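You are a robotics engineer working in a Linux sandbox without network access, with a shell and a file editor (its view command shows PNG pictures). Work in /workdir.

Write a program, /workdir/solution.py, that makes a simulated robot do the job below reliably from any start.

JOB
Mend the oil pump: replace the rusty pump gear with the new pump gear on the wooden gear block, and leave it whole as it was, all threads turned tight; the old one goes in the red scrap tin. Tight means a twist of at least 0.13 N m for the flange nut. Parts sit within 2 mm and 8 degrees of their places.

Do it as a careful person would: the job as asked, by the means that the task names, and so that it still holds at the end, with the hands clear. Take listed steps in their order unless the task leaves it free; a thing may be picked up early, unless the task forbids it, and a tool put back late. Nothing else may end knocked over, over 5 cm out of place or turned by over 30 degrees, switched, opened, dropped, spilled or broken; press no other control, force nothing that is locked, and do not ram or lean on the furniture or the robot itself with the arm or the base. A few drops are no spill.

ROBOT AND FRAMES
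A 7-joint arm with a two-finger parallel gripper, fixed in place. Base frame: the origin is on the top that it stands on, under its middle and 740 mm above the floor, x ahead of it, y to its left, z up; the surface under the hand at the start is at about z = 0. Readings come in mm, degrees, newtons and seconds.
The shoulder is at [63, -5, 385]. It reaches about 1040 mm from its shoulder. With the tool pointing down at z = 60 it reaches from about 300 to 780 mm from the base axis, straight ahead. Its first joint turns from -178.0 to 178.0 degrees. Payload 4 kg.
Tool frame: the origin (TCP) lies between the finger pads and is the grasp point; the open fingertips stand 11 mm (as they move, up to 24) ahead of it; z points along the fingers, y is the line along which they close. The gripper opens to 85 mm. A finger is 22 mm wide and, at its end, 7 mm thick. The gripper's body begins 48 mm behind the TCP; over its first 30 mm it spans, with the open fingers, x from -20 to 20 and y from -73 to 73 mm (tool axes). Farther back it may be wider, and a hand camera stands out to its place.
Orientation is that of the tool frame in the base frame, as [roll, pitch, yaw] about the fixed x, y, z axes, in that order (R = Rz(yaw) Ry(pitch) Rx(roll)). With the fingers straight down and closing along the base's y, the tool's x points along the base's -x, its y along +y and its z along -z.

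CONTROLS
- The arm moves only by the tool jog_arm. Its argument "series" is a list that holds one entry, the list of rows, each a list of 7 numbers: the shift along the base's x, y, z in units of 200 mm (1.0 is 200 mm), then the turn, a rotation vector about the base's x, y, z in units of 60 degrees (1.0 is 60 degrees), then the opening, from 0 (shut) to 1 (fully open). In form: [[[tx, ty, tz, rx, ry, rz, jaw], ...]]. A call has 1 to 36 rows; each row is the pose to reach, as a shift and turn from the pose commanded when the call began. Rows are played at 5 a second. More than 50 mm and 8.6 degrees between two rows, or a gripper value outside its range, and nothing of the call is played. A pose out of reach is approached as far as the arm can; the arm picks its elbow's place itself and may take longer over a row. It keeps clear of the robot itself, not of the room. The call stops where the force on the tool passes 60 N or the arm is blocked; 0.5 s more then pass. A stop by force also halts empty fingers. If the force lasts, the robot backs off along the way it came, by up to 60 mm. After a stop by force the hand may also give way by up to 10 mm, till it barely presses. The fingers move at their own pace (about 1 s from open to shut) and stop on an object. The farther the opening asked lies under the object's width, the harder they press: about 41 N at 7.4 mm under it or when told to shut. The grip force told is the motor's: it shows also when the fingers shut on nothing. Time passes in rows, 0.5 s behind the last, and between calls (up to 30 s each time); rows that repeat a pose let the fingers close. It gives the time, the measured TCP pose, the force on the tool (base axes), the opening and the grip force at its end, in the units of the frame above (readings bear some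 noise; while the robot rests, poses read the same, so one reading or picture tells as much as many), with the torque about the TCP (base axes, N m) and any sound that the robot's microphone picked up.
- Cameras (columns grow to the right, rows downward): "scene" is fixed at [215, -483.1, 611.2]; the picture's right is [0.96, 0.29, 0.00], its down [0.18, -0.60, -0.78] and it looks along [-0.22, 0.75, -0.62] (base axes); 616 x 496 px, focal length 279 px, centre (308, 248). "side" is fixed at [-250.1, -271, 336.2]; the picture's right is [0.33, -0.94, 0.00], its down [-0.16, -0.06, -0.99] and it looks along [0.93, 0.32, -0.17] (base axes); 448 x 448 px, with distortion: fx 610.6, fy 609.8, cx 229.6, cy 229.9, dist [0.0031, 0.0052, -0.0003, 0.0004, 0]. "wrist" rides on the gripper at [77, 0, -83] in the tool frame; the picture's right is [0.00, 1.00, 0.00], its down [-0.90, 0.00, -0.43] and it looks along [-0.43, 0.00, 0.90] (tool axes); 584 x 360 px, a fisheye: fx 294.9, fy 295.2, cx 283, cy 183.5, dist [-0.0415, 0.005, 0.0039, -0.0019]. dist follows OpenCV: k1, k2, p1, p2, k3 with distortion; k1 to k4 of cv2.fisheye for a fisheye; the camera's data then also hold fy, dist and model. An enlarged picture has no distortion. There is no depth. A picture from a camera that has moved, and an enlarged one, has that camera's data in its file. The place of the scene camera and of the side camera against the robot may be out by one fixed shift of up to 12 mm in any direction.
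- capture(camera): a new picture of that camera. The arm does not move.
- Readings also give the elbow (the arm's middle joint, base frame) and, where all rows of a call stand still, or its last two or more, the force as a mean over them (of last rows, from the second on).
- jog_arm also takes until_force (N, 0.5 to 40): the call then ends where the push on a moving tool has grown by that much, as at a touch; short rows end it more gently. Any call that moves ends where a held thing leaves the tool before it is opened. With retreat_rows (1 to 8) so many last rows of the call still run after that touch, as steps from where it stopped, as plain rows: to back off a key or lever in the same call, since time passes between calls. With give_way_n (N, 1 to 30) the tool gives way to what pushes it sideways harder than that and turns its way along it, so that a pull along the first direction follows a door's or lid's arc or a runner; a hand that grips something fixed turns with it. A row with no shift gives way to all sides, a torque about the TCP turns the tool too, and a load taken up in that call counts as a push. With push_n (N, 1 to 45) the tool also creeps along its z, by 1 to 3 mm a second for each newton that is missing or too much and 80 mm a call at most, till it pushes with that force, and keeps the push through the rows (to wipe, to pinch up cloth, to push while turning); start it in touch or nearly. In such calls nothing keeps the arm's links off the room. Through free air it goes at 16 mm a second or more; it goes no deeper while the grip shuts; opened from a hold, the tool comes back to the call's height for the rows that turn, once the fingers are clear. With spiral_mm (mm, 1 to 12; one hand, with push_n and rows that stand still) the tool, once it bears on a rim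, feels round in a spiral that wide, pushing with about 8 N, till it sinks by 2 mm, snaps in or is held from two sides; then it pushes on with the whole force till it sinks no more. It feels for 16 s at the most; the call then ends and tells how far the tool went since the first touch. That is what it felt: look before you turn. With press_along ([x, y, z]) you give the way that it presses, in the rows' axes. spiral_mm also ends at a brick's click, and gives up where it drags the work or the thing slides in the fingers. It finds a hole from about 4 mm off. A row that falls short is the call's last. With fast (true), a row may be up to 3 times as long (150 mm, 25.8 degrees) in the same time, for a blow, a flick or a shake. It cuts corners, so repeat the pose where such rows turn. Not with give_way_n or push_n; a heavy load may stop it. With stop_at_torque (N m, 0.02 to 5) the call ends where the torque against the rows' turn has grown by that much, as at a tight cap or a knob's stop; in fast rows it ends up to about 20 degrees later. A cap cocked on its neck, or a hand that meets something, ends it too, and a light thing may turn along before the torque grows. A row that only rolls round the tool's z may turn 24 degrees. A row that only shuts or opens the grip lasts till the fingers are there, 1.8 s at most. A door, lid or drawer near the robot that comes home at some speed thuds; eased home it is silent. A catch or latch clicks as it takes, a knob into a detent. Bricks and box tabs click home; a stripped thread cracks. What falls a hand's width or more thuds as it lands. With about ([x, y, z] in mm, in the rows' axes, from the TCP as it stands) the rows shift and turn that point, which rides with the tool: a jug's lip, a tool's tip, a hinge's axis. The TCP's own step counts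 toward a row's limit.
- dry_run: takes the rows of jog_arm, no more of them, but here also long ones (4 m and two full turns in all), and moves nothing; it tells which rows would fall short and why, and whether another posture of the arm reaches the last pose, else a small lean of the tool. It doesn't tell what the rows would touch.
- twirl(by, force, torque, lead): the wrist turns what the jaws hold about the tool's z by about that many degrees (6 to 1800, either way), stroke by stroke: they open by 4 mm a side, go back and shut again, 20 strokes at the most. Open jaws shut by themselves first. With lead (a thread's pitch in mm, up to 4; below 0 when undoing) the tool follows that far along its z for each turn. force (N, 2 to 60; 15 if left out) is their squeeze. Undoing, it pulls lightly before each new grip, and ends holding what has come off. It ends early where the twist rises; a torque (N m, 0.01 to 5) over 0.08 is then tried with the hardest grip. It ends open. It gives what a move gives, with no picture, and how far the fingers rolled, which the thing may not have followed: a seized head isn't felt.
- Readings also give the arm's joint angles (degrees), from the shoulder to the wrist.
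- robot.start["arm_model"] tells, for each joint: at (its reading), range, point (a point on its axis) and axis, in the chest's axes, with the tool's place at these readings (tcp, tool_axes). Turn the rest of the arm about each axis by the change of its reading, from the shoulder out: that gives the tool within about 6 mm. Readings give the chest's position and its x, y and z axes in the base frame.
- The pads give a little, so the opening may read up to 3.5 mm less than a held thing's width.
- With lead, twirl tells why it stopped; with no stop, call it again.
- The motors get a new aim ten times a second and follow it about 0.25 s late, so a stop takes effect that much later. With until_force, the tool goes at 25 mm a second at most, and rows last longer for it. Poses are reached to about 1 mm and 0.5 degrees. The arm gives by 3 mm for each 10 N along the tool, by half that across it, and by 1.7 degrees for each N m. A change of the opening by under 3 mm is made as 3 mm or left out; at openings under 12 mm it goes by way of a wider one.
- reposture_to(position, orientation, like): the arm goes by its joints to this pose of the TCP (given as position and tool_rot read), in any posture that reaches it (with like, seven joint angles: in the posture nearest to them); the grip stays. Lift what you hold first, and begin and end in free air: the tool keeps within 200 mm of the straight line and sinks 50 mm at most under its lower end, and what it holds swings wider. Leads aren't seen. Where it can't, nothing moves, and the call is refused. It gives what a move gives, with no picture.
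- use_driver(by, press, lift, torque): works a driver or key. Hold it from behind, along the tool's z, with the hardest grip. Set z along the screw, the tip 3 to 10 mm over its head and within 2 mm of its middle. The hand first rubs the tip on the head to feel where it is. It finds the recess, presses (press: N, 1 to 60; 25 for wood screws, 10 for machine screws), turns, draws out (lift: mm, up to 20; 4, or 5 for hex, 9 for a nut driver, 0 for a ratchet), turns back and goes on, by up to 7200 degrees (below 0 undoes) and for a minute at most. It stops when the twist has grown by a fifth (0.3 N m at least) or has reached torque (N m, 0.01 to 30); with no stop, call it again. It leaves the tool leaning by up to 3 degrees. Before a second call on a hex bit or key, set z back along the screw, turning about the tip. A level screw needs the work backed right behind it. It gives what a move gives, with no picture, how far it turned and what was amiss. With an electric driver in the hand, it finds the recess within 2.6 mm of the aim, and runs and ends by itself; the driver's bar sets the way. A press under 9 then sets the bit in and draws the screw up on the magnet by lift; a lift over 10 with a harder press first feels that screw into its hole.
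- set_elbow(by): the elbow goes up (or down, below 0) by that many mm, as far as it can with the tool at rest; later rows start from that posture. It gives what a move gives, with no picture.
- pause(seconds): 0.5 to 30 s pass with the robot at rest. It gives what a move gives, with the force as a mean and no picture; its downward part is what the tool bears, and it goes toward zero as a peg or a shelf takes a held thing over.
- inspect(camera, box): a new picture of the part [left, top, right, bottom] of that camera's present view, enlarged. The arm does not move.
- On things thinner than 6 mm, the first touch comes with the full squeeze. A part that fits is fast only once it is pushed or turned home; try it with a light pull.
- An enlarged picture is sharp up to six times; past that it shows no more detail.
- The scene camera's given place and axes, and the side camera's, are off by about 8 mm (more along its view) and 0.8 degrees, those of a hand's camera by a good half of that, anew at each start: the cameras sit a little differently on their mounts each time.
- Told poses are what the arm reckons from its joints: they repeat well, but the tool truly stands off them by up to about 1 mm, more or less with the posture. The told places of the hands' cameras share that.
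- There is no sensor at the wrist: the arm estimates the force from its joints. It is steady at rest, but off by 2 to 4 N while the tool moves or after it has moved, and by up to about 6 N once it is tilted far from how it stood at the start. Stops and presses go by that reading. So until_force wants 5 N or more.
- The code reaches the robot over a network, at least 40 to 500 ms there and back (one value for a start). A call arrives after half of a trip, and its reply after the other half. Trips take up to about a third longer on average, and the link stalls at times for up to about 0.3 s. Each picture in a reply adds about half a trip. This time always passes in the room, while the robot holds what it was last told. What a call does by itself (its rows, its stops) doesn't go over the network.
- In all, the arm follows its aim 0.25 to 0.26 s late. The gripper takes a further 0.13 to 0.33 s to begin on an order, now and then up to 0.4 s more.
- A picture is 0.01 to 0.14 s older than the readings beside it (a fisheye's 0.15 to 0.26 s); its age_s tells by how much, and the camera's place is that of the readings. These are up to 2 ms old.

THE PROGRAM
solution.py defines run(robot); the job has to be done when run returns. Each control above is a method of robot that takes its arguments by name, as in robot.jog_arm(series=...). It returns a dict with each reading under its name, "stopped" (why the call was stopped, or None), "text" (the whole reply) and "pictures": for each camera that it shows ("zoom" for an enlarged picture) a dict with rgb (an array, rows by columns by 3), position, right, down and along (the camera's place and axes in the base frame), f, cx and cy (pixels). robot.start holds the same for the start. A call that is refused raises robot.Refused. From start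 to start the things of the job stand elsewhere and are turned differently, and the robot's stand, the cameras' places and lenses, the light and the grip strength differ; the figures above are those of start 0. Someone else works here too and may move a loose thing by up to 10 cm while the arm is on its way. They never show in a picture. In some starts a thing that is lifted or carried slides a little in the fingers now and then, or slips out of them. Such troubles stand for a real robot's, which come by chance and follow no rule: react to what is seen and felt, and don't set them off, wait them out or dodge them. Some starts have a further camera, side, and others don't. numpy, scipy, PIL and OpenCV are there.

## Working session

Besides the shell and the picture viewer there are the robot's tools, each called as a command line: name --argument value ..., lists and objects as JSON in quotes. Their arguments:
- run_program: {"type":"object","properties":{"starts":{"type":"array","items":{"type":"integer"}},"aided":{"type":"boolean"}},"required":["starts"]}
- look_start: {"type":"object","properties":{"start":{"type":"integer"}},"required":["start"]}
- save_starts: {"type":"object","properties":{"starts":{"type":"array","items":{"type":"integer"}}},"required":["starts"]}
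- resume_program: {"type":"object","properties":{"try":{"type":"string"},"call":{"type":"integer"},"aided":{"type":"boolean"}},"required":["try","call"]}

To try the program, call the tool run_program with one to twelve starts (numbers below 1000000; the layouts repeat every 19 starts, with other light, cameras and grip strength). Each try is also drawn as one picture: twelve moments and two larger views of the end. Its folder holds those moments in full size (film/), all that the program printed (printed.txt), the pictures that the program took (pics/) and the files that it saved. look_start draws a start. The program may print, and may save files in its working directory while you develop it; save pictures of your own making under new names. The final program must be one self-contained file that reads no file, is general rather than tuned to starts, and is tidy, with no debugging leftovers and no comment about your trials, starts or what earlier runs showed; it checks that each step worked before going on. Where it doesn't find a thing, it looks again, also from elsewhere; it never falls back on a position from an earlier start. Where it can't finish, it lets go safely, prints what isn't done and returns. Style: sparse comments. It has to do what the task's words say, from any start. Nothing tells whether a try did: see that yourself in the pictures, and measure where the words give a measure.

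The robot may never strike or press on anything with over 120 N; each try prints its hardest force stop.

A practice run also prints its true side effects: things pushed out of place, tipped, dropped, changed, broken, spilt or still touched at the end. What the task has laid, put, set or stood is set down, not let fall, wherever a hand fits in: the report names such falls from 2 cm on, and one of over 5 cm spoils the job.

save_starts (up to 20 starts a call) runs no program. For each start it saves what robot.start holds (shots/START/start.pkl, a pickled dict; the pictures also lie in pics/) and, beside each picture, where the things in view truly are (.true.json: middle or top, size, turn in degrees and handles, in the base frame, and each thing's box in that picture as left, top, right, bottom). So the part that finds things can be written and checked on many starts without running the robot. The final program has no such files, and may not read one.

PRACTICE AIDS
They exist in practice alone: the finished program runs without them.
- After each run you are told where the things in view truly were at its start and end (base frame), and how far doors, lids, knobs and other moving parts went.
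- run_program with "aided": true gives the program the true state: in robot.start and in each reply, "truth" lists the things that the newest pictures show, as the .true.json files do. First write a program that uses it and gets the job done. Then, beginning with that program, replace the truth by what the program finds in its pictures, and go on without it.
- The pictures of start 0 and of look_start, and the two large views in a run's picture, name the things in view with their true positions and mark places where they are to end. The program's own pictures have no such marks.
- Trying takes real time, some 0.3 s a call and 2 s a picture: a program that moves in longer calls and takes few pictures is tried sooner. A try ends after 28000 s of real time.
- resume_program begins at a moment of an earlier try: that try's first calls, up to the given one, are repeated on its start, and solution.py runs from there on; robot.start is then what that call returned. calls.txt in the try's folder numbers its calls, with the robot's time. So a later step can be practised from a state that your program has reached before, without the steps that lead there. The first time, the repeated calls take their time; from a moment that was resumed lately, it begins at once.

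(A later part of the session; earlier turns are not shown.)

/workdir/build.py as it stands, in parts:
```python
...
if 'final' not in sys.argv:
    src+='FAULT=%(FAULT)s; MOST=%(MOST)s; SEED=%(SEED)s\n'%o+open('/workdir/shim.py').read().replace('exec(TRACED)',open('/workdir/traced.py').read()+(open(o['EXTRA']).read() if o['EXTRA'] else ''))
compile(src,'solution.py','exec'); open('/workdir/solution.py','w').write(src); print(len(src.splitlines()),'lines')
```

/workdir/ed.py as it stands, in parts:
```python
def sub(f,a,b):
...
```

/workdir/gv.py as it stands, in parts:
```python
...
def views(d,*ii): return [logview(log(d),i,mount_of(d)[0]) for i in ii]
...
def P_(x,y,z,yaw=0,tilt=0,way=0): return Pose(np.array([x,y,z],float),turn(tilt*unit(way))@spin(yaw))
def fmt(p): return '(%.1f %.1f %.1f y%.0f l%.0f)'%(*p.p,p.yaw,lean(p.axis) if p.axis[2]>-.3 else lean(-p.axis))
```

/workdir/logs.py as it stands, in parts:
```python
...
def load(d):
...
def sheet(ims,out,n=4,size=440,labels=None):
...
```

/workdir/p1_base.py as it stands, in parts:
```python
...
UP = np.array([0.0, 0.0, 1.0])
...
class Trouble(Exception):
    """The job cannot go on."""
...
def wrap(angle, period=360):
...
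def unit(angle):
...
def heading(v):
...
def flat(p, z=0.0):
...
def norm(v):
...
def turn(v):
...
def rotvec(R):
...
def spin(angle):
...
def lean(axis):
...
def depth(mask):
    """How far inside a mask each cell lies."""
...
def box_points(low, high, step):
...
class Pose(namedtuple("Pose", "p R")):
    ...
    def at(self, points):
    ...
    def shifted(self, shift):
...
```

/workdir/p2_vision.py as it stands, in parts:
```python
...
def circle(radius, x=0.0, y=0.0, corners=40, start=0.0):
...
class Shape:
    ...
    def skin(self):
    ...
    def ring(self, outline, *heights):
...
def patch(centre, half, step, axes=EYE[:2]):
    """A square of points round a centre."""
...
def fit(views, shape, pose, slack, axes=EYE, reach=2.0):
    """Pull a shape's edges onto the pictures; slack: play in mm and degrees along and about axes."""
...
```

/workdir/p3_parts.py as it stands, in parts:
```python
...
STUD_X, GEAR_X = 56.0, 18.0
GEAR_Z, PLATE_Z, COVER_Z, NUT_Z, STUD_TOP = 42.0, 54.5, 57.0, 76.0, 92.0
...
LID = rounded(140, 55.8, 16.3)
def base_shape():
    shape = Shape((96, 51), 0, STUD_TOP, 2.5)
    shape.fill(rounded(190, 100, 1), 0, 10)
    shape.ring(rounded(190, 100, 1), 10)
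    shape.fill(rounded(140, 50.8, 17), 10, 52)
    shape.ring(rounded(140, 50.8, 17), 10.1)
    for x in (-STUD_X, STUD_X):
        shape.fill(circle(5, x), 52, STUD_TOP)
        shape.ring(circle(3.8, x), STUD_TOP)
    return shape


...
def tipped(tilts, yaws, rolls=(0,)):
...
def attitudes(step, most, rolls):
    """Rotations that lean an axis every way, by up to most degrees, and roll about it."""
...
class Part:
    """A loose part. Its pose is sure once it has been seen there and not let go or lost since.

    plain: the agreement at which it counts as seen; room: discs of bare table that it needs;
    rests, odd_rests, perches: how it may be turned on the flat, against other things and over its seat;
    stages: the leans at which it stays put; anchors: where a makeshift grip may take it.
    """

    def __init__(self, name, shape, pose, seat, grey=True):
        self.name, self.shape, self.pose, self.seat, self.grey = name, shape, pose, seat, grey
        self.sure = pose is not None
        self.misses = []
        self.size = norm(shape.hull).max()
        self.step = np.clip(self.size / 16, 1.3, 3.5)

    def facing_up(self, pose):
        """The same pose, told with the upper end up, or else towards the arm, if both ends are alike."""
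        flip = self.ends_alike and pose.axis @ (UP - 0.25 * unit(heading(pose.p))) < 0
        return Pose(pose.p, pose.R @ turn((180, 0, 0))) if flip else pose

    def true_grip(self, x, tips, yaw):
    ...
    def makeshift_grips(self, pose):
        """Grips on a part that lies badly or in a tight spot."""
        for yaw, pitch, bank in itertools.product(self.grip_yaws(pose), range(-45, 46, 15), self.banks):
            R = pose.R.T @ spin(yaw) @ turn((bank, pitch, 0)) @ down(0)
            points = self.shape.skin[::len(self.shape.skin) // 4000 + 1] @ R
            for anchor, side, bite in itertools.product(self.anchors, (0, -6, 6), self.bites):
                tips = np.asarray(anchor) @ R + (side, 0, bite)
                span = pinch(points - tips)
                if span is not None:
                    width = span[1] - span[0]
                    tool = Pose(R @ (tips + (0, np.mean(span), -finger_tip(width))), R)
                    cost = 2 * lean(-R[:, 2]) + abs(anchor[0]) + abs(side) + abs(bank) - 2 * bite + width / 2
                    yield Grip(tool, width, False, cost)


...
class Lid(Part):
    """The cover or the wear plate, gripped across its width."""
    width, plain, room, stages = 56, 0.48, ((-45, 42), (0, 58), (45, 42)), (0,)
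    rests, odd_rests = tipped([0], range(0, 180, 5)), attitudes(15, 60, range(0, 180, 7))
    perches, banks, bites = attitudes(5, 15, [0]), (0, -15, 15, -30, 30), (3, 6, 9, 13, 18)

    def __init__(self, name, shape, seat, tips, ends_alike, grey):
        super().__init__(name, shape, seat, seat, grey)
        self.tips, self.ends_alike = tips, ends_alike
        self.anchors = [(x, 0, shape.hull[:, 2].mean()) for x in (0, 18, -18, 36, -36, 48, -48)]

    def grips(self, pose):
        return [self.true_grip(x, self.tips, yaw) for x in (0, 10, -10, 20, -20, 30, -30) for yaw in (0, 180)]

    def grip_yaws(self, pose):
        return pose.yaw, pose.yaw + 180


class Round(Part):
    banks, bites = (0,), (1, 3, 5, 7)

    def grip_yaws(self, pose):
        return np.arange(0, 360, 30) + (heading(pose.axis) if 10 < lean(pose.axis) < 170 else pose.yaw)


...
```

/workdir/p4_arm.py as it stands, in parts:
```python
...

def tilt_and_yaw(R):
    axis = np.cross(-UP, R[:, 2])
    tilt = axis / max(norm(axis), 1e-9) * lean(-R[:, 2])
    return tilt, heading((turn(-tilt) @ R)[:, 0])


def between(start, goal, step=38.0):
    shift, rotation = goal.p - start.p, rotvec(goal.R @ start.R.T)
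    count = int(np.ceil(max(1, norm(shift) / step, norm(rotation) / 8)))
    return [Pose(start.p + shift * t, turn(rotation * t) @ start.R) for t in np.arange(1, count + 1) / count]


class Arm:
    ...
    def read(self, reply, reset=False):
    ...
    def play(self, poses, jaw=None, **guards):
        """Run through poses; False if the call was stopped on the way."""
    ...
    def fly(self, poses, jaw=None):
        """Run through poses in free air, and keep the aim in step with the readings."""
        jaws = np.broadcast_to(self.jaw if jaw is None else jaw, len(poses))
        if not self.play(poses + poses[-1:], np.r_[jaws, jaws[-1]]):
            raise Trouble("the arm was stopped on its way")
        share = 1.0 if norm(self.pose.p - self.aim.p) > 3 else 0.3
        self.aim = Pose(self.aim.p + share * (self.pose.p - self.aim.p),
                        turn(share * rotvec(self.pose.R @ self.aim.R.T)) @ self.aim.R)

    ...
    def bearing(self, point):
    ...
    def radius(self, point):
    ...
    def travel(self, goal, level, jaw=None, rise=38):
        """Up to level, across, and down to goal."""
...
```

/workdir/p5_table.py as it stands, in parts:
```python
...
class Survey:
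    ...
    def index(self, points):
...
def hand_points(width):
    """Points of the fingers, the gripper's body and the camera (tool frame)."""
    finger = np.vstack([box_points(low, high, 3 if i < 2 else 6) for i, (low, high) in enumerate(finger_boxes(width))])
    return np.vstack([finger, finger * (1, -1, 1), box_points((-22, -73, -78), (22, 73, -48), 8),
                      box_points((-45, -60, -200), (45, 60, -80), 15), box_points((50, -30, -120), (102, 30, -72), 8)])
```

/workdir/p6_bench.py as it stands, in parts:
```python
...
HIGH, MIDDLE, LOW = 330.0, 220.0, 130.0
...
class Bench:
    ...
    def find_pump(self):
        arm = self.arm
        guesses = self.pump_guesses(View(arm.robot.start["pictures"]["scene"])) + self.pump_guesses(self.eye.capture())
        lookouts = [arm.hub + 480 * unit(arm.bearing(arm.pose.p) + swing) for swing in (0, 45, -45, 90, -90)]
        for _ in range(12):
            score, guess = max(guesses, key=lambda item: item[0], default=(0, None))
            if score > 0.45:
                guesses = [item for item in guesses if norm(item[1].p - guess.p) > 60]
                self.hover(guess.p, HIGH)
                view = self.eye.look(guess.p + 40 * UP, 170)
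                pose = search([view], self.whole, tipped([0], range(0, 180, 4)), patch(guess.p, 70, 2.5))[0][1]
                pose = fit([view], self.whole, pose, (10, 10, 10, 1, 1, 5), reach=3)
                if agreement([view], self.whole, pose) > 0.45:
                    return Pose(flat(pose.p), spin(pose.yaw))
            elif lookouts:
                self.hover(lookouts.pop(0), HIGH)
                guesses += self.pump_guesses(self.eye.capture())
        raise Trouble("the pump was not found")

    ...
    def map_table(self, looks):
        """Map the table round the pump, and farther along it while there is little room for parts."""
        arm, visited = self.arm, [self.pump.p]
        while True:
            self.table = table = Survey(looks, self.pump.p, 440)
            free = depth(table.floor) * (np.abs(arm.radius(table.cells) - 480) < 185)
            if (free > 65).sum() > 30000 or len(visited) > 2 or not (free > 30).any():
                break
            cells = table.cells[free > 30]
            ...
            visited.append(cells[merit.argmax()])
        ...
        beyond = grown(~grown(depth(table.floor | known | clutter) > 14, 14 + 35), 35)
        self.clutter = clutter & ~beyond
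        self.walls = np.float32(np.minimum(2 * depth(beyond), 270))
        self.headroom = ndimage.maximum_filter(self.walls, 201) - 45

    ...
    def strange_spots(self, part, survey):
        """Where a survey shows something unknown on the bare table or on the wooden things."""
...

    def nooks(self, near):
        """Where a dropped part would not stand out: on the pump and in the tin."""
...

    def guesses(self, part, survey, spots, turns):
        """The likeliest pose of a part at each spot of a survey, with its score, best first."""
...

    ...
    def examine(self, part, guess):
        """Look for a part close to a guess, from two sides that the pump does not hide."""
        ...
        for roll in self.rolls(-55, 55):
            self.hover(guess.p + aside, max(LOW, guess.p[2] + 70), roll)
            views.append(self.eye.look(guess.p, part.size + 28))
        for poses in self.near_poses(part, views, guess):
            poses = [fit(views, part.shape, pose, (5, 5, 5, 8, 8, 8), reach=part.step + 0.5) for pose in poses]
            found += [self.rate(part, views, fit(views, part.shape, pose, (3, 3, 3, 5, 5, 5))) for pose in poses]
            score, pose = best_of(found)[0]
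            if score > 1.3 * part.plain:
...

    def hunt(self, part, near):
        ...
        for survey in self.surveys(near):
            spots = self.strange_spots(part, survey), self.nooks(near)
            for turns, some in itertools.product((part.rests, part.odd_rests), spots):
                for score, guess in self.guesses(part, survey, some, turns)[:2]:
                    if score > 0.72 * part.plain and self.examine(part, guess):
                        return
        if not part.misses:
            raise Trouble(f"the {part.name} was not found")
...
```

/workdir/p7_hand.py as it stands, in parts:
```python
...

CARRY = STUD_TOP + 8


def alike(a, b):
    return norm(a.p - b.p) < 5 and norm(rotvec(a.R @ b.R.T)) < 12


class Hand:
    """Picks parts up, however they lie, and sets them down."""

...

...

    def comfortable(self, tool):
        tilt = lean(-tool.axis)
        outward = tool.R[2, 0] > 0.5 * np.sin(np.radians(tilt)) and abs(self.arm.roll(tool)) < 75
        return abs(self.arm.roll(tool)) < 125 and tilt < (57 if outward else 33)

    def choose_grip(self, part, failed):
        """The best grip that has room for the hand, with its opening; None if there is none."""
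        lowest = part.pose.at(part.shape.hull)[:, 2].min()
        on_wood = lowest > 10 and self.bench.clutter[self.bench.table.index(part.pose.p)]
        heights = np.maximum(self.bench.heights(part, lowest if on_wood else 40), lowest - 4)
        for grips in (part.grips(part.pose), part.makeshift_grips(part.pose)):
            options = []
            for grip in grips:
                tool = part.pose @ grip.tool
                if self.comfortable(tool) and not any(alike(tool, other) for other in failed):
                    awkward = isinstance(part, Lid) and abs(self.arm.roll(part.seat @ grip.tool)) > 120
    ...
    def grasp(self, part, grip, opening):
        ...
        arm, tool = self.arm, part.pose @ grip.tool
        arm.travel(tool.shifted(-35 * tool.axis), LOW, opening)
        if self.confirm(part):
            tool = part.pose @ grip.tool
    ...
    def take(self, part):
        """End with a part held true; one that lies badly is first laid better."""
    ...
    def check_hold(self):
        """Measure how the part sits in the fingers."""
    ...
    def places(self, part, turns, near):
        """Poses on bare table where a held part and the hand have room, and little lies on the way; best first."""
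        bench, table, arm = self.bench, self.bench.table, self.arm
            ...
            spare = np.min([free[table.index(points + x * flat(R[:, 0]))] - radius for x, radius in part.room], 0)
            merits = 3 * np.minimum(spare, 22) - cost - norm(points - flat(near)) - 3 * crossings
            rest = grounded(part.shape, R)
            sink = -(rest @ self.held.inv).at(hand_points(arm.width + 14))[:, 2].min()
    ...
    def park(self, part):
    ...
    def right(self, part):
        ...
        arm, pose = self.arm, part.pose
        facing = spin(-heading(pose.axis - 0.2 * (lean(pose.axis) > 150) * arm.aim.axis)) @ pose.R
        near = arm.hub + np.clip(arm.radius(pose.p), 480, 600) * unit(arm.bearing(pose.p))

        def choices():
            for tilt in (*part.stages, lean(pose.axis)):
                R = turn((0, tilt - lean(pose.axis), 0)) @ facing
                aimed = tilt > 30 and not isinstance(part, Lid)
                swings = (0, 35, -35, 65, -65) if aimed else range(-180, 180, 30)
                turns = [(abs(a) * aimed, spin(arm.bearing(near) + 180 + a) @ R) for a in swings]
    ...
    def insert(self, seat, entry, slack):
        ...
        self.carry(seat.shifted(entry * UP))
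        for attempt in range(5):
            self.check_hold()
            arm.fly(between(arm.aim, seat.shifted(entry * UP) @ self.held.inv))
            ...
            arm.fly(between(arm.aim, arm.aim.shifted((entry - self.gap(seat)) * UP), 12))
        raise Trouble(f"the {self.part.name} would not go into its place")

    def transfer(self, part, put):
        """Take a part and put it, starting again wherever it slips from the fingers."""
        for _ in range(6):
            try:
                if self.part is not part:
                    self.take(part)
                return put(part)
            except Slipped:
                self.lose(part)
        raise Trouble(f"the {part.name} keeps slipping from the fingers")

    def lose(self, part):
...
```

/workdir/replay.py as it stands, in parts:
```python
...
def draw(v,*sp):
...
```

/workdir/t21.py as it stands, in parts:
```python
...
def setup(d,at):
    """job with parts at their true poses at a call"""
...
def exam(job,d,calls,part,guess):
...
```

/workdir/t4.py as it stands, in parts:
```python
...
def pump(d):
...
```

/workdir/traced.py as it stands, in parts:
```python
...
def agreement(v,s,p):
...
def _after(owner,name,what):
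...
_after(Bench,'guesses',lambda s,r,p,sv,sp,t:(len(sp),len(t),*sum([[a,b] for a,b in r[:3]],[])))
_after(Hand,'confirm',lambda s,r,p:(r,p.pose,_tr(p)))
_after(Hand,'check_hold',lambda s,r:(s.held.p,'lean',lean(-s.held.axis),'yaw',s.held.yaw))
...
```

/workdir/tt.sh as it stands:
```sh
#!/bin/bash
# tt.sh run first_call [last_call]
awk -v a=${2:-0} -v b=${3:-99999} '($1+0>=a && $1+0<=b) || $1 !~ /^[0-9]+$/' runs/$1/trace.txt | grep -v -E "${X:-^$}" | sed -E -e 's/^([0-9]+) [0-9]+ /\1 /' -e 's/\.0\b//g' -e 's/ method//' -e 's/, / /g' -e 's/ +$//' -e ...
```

```bash
cd /workdir && echo == 18; W=160 ./tt.sh 020_start18 180 | grep -v -E 'raised|guesses|touch' | head -64
```

```text
== 18
185  set_down P(390 -20.5 0 y-0.1 l0) -> True
185 transfer wear plate
186  choose_grip T(270 189.5 72.8 y-0 l0) True w56 o71
188  confirm True P(270.3 189.6 54.7 y-0 l0) true(270 190 55 y0 l0) 0.65
197  set_down P(490 49.5 2.5 y-0.1 l0) -> True
199 read_gears P(288 189.5 42 y18.1 l0) 0.46 0.91 P(252 189.5 42 y0.1 l0) 0.57 0.01 0.46 0.57
199 transfer rusty gear
200  choose_grip T(288 189.5 79.3 y18 l0) True w13 o28
202  confirm True P(287.8 189.7 42 y18.1 l0) true(288 190 42 y18 l0) 0.41
212  set_down P(435 290.5 32 y14.4 l0) -> True
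212 transfer new gear
212  hunt new gear [296.8 55 29.1]
216  examine P(296.8 55 29.1 y28.6 l1) True P(296.8 54.4 27.7 y-7.2 l1) true(297 55 28 y136 l0) 0.45
217  choose_grip T(296.4 54.5 65 y11 l1) True w13 o28
219  confirm False P(296.8 54.4 27.7 y-7.2 l1) true(354 74 20 y-86 l90) 0.01
219  hunt new gear [296.8 55 29.1]
223  examine P(296.8 54.4 27.7 y-7.2 l1) False P(296.8 54.4 27.7 y-7.2 l1) true(354 74 20 y-86 l90) 0.12
238  tiles [296.8 55 29.1] 220.00
242  examine P(353.7 74 19.8 y97.8 l91) True P(353.9 74.2 20 y93.7 l90) true(354 74 20 y-86 l90) 0.46
397  choose_grip T(378.1 76.1 38.3 y4 l15) False w11 o26
399  confirm True P(353.8 74.4 20 y93.7 l90) true(354 74 20 y-86 l90) 0.47
402  right new gear
408  set_down P(500 -100.5 26.3 y163 l53) -> True
408  hunt new gear [500 -100.5 26.3]
412  examine P(500 -100.5 26.3 y163 l53) True P(489.5 -104.3 20.1 y105.5 l90) true(490 -104 20 y-75 l90) 0.53
413  choose_grip T(478.5 -106.4 31.2 y15 l45) False w38 o53
415  confirm True P(489.6 -104 20.1 y105.8 l90) true(490 -104 20 y-75 l90) 0.52
418  right new gear
424  set_down P(520 -100.5 22 y136.4 l53) -> True
424  hunt new gear [520 -100.5 22]
428  examine P(520 -100.5 22 y136.4 l53) True P(519.9 -100 21.4 y17.8 l53) true(520 -100 22 y-165 l53) 0.42
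457  choose_grip T(507.7 -96.6 33.9 y-14 l45) False w38 o53
459  confirm True P(520 -100.3 21.3 y16.5 l53) true(520 -100 22 y-165 l53) 0.35
462  right new gear
468  set_down P(530 -100.5 28 y-112 l0) -> True
468  hunt new gear [530 -100.5 28]
472  examine P(530 -100.5 28 y-112 l0) True P(530.4 -100.7 27.7 y-5.7 l0) true(530 -101 28 y66 l0) 0.45
473  choose_grip T(530.3 -100.7 65 y-6 l0) True w13 o28
475  confirm True P(530.3 -100.7 27.7 y-5.4 l0) true(530 -101 28 y66 l0) 0.39
478  insert P(288 189.5 42 y17.8 l0) 44 2
479  FAULT row 5 of 24 T(530.2 -100.7 140.2 y-5 l0)
479  lose new gear
480  ! None thud thud thud thud [530.6 -100.7 152.8] w85.2
481  hunt new gear [531.1 -101.2 28]
485  examine P(531.1 -101.2 28 y-5.4 l0) False P(531.1 -101.2 28 y-5.4 l0) true(1156 -2094 -720 y20 l90) 0.04
500  tiles [531.1 -101.2 28] 220.00
515  tiles [270 189.5 -0] 330.00
519  examine P(530.3 334.7 28.9 y3.1 l79) False P(531.1 -101.2 28 y-5.4 l0) true(1156 -2094 -720 y20 l90) 0.23
534  tiles [247.1 442 0] 330.00
549  tiles [518.9 140.8 0] 330.00
```

```bash
cd /workdir && cat > slips.py <<'EOF'
"""where real slips left the parts"""
import pickle,glob,sys,numpy as np
n=0
for d in sorted(sum([glob.glob('runs/%s*'%a) for a in sys.argv[1:]],[])):
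    try: L=pickle.load(open(d+'/log.pkl','rb'))
    except Exception: continue
    n+=1
    for i,e in enumerate(L):
        if 'left the tool' in str(e[2].get('stopped')):
            j=max(k for k in range(i) if 'grasp' in L[k][3] and 'grip' in L[k][3]) if any('grasp' in x[3] for x in L[:i]) else i-1
            while 'position' not in L[j][2]: j-=1
            a,b=np.array(L[j][2]['position']),np.array(e[2]['position'])
            print(d,i,e[3][-5:-2],'w%.0f'%L[j][2]['width'],'up %.0f across %.0f'%(b[2]-a[2],np.linalg.norm((b-a)[:2])),e[2].get('heard'))
print(n,'runs')
EOF
python slips.py 014 015 016 017 018 020
```

```text
runs/015_start1 144 ['set_down', 'carry', 'travel'] w56 up -31 across 294 None
runs/016_start1 173 ['scrap', 'carry', 'travel'] w13 up 49 across 0 None
runs/016_start15 133 ['set_down', 'carry', 'travel'] w56 up -3 across 140 thud
runs/016_start15 172 ['scrap', 'carry', 'travel'] w13 up 64 across 0 None
runs/016_start2 203 ['insert', 'carry', 'travel'] w56 up 100 across 100 None
runs/018_start10 254 ['scrap', 'carry', 'travel'] w13 up 80 across 1 None
runs/018_start11 248 ['insert', 'carry', 'travel'] w56 up 42 across 1 None
runs/018_start12 407 ['insert', 'carry', 'travel'] w17 up 100 across 11 None
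runs/018_start6 186 ['scrap', 'carry', 'travel'] w13 up 52 across 0 None
runs/020_start13 192 ['set_down', 'carry', 'travel'] w56 up 61 across 0 None
runs/020_start13 219 ['scrap', 'carry', 'travel'] w13 up 48 across 0 None
runs/020_start2 197 ['set_down', 'carry', 'travel'] w56 up 48 across 291 None
runs/020_start2 218 ['transfer', 'take', 'grasp'] w56 up -43 across 285 None
runs/020_start2 232 ['set_down', 'carry', 'travel'] w56 up 60 across 53 None
runs/020_start3 258 ['park', 'lay', 'set_down'] w17 up 7 across 109 None
runs/020_start3 434 ['insert', 'carry', 'travel'] w56 up 96 across 1 None
runs/020_start3 447 ['insert', 'carry', 'travel'] w56 up 74 across 1 None
28 runs
```

```bash
cd /workdir && mkdir -p bak/04 && cp p[0-9]_*.py bak/04/ && cat > e1.py <<'EOF'
from ed import sub
f='p3_parts.py'
sub(f,'''    for x in (-STUD_X, STUD_X):
        shape.ring(circle(5.8, x), 19)
    return shape
''','''    shape.ring(LID, 0)
    for side in (-1, 1):
        shape.ring(circle(5.8, side * STUD_X), 0, 19)
        shape.ring(circle(7, side * GEAR_X), 0)
    return shape
''')
sub(f,'''    stages: the leans at which it stays put; anchors: where a makeshift grip may take it.
''','''    stages: the leans from which it does not fall back; anchors: where a makeshift grip may take it.
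''')
sub(f,'''    def facing_up(self, pose):
        """The same pose, told with the upper end up, or else towards the arm, if both ends are alike."""
        flip = self.ends_alike and pose.axis @ (UP - 0.25 * unit(heading(pose.p))) < 0
        return Pose(pose.p, pose.R @ turn((180, 0, 0))) if flip else pose
''','''    def top(self, pose):
        return pose.at(self.shape.hull)[:, 2].max()

    def flipped(self, pose):
        return pose @ Pose(2 * self.middle * UP, turn((180, 0, 0)))

    def facing_up(self, pose):
        """The same pose, told with the upper end up, or else towards the arm, if both ends are alike."""
        return self.flipped(pose) if self.ends_alike and pose.axis @ (UP - 0.25 * unit(heading(pose.p))) < 0 else pose
''')
sub(f,'''        self.size = norm(shape.hull).max()
''','''        self.size, self.middle = norm(shape.hull).max(), shape.skin[:, 2].mean()
''')
sub(f,'''    width, plain, room, stages = 56, 0.48, ((-45, 42), (0, 58), (45, 42)), (0,)
    rests, odd_rests = tipped([0], range(0, 180, 5)), attitudes(15, 60, range(0, 180, 7))
''','''    width, plain, room, stages, facet = 56, 0.48, ((-45, 42), (0, 58), (45, 42)), (0, 15, 57, 90), 90
    rests = tipped([0], range(0, 180, 5))
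    odd_rests = attitudes(15, 60, range(0, 180, 7)) + tipped((75, 90), range(0, 360, 6), (0, 90))
''')
sub(f,'''        self.anchors = [(x, 0, shape.hull[:, 2].mean()) for x in (0, 18, -18, 36, -36, 48, -48)]
''','''        self.anchors = [(x, y, self.middle) for x in (0, 18, -18, 36, -36, 48, -48) for y in (0, 18, -18)]
''')
sub(f,'''        return pose.yaw, pose.yaw + 180
''','''        yaw = pose.yaw if abs(pose.R[2, 0]) < 0.7 else heading(pose.R[:, 1]) + 90
        return yaw, yaw + 180
''')
sub(f,'''+ abs(anchor[0]) + abs(side)''','''+ norm(anchor[:2]) + abs(side)''')
sub(f,'''    banks, bites = (0,), (1, 3, 5, 7)''','''    banks, bites, facet = (0,), (1, 3, 5, 7), 1''')
f='p4_arm.py'
sub(f,'''def tilt_and_yaw(R):''','''class Blocked(Trouble):
    """The arm met something where it expected free air."""


def tilt_and_yaw(R):''')
sub(f,'''        if not self.play(poses + poses[-1:], np.r_[jaws, jaws[-1]]):
            raise Trouble("the arm was stopped on its way")
''','''        way = [self.aim] + poses
        if not self.play(poses + poses[-1:], np.r_[jaws, jaws[-1]]):
            back = way[:max(1, np.argmin([apart(pose, self.pose) for pose in way]))][::-1]
            self.play(between(self.aim, back[0]) + back)
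            raise Blocked("the arm was stopped on its way")
''')
sub(f,'''def between(''','''def apart(a, b):
    return norm(a.p - b.p) + 0.5 * norm(rotvec(a.R @ b.R.T))


def between(''')
f='p5_table.py'
sub(f,'''"""Points of the fingers, the gripper's body and the camera (tool frame)."""''','''"""Points of the fingers, the gripper's body, the wrist and the camera (tool frame)."""''')
sub(f,'''box_points((-45, -60, -200), (45, 60, -80), 15), box_points((50, -30, -120), (102, 30, -72), 8)])''','''box_points((-45, -60, -350), (45, 60, -80), 15), box_points((50, -30, -120), (102, 30, -72), 8)])''')
f='p6_bench.py'
sub(f,'for swing in (0, 45, -45, 90, -90)]','for swing in (0, -35, 35)]')
sub(f,'''        self.clutter = clutter & ~beyond
        self.walls = np.float32(np.minimum(2 * depth(beyond), 270))
''','''        self.clutter, self.inland = clutter & ~beyond, depth(~beyond)
        self.walls = np.float32(np.minimum(2 * depth(beyond), 270) * (arm.radius(table.cells) > 300))
''')
s=open(f).read(); a=s.index('    def nooks'); b=s.index('    def guesses')
s=s[:a]+'''    def nooks(self, survey, near):
        """Where a part that was dropped near a point would not stand out: on and between other things."""
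        spots = patch(flat(near), 140, 70).reshape(-1, 3)
        busy = ndimage.uniform_filter(np.float32(~survey.bare), 71)[survey.index(spots)] > 0.1
        return [(spot, 36) for spot in spots[busy & (norm(spots - flat(near)) < 165) & (self.walls[self.table.index(spots)] < 70)]]

'''+s[b:]; open(f,'w').write(s)
sub(f,'max(LOW, guess.p[2] + 70), roll)','max(LOW, part.top(guess) + 45), roll)')
sub(f,'''            poses = [fit(views, part.shape, pose, (5, 5, 5, 8, 8, 8), reach=part.step + 0.5) for pose in poses]
''','''            poses = [fit(views, part.shape, pose, (5, 5, 5, 8, 8, 8), reach=part.step + 0.5) for pose in poses]
            poses += [part.flipped(pose) for pose in poses if not part.ends_alike]
''')
sub(f,'''            spots = self.strange_spots(part, survey), self.nooks(near)
            for turns, some in itertools.product((part.rests, part.odd_rests), spots):
                for score, guess in self.guesses(part, survey, some, turns)[:2]:
                    if score > 0.72 * part.plain and self.examine(part, guess):
                        return
''','''            spots, tried = (self.strange_spots(part, survey), self.nooks(survey, near)), []
            for turns, some in itertools.product((part.rests, part.odd_rests), spots):
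                for score, guess in self.guesses(part, survey, some, turns)[:3]:
                    if score > 0.7 * part.plain and all(norm(guess.p - place) > 10 for place in tried):
                        if self.examine(part, guess):
                            return
                        tried.append(guess.p)
''')
f='p7_hand.py'
sub(f,'''CARRY = STUD_TOP + 8


def alike(a, b):
    return norm(a.p - b.p) < 5 and norm(rotvec(a.R @ b.R.T)) < 12
''','''CARRY = STUD_TOP + 8
WRIST = 310.0
''')
sub(f,'any(alike(tool, other) for other in failed)','any(apart(tool, other) < 7 for other in failed)')
s=open(f).read(); a=s.index('    def comfortable'); b=s.index('    def choose_grip')
s=s[:a]+'''    def comfortable(self, tool):
        """Whether a tool pose keeps the wrist off its stops and does not swing the arm out towards the room."""
        arm, wrist = self.arm, tool.p - WRIST * tool.axis
        swing, span = (abs(wrap(arm.bearing(p) - arm.bearing(self.bench.pump.p))) for p in (wrist, tool.p))
        outward = arm.radius(wrist) < arm.radius(tool.p) - 150 and abs(arm.roll(tool)) < 75
        return (abs(arm.roll(tool)) < 125 and swing < max(span + 12, 30) and arm.radius(wrist) > 215
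                and lean(-tool.axis) < (57 if outward else 47))

'''+s[b:]; open(f,'w').write(s)
sub(f,'''        arm.travel(tool.shifted(-35 * tool.axis), LOW, opening)
''','''        try:
            arm.travel(tool.shifted(-35 * tool.axis), max(LOW, part.top(part.pose) + 45), opening)
        except Blocked:
            return False
''')
sub(f,'''            merits = 3 * np.minimum(spare, 22) - cost - norm(points - flat(near)) - 3 * crossings
''','''            merits = 3 * np.minimum(spare, 22) - cost - bother
''')
sub(f,'''        options = []
        for cost, R in turns:''','''        bother = norm(points - flat(near)) + 3 * crossings + 1.5 * np.maximum(150 - bench.inland[table.index(points)], 0)
        options = []
        for cost, R in turns:''')
sub(f,'''"""Poses on bare table where a held part and the hand have room, and little lies on the way; best first."""''','''"""Poses on bare table, away from its edge, where a held part and the hand have room; best first."""''')
sub(f,'''        facing = spin(-heading(pose.axis - 0.2 * (lean(pose.axis) > 150) * arm.aim.axis)) @ pose.R
''','''        way = heading(pose.axis - 0.6 * (lean(pose.axis) > 150) * arm.aim.axis)
        roll = part.facet * round(heading((turn((0, -lean(pose.axis), 0)) @ spin(-way) @ pose.R)[:, 0]) / part.facet)
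''')
sub(f,'''                R = turn((0, tilt - lean(pose.axis), 0)) @ facing
                aimed = tilt > 30 and not isinstance(part, Lid)
''','''                R, aimed = turn((0, tilt, 0)) @ spin(roll), tilt > 30
''')
sub(f,'''        for attempt in range(5):
            self.check_hold()''','''        for attempt in range(3):
            self.check_hold()''')
sub(f,'''        raise Trouble(f"the {self.part.name} would not go into its place")''','''        raise Jammed''')
sub(f,'''        """Take a part and put it, starting again wherever it slips from the fingers."""
        for _ in range(6):
            try:
                if self.part is not part:
                    self.take(part)
                return put(part)
            except Slipped:
                self.lose(part)
        raise Trouble(f"the {part.name} keeps slipping from the fingers")
''','''        """Take a part and put it, gripping it anew whenever it slips from the fingers or jams."""
        for _ in range(8):
            try:
                if self.part is not part:
                    self.take(part)
                try:
                    return put(part)
                except Jammed:
                    self.park(part)
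                    part.sure = False
            except Slipped:
                self.lose(part)
        raise Trouble(f"the {part.name} could not be brought to its place")
''')
sub(f,'''class Hand:''','''class Jammed(Exception):
    """The held part does not go into its place."""


class Hand:''')
sub('traced.py',"_after(Hand,'confirm'","_after(Bench,'see_tin',lambda s,r,g:(r,s.tin.pose))\n_after(Hand,'confirm'")
EOF
python e1.py && python build.py && cat > t22.py <<'EOF'
from t21 import *
d='020_start13'
job,T=setup(d,150); b=job.bench; c=job.cover
exam(job,d,(156,158),c,P_(137.6,632.8,0.4,89.7)); print('lean',lean(c.pose.axis))
ims=[draw(v,(c.shape,c.pose)) for v in views(d,156,158)]
for dd,ii,p in (('018_start7',(311,313),P_(75,536,0,86.6)),('018_start7',(327,329),P_(240,630,57,90)),('018_start7',(145,),P_(240,630,57,90))):
    V=views(dd,*ii); q=fit(V,c.shape,p,(3,3,3,3,3,3)); f=fit(V,c.shape,c.flipped(q),(3,3,3,5,5,5)); print(fmt(q),'%.2f'%agreement(V,c.shape,q),'flipped %.2f'%agreement(V,c.shape,f)); ims.append(draw(V[0],(c.shape,q)))
sheet(ims[:4],'v/a.png',4,400)
pickle.dump(tuple(c.pose),open('v/c.pkl','wb'))
EOF
python t22.py
```

```text
1743 lines
020_start13 (156, 158) True (144.3 628.8 22.5 y-79 l1) 0.87 1s
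lean 179.29013638585863
(75.0 536.1 -0.1 y87 l1) 0.79 flipped 0.72
(239.8 630.3 57.1 y90 l0) 0.73 flipped 0.67
(239.4 630.3 57.8 y90 l0) 0.76 flipped 0.68
```

View /workdir/v/a.png

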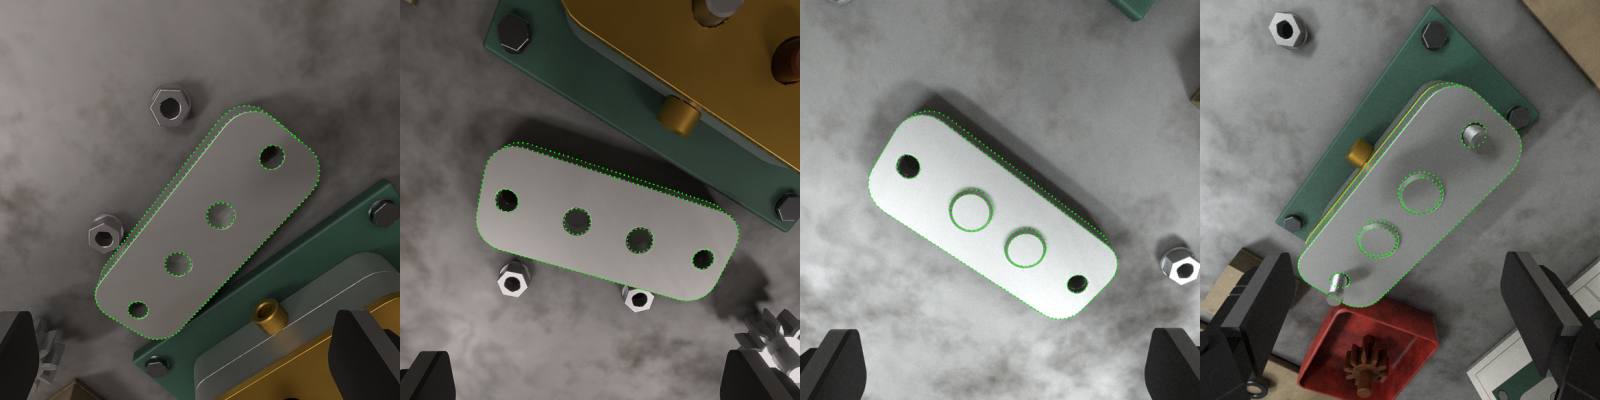

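```bash
cd /workdir; ls; wc -l p[0-9]_*.py solution.py
```

```text
aided.py
bak
build.py
dev.py
e1.py
ed.py
exp.py
gv.py
lib0.py
lib1.py
ll.py
logs.py
mont.py
moved.py
p1_base.py
p2_vision.py
p3_parts.py
p4_arm.py
p5_table.py
p6_bench.py
p7_hand.py
p8_job.py
pic.py
pics
replay.py
rp.py
runs
shim.py
shots
slips.py
solution.py
start0
t1.py
t10.py
t11.py
t12.py
t13.py
t14.py
t15.py
t16.py
t17.py
t18.py
t19.py
t2.py
t20.py
t21.py
t22.py
t3.py
t4.py
t5.py
t6.py
t7.py
t8.py
t9.py
tr.sh
traced.py
tt.sh
v
   104 p1_base.py
   326 p2_vision.py
   237 p3_parts.py
   154 p4_arm.py
    65 p5_table.py
   239 p6_bench.py
   281 p7_hand.py
   221 p8_job.py
  1743 solution.py
  3370 total
```

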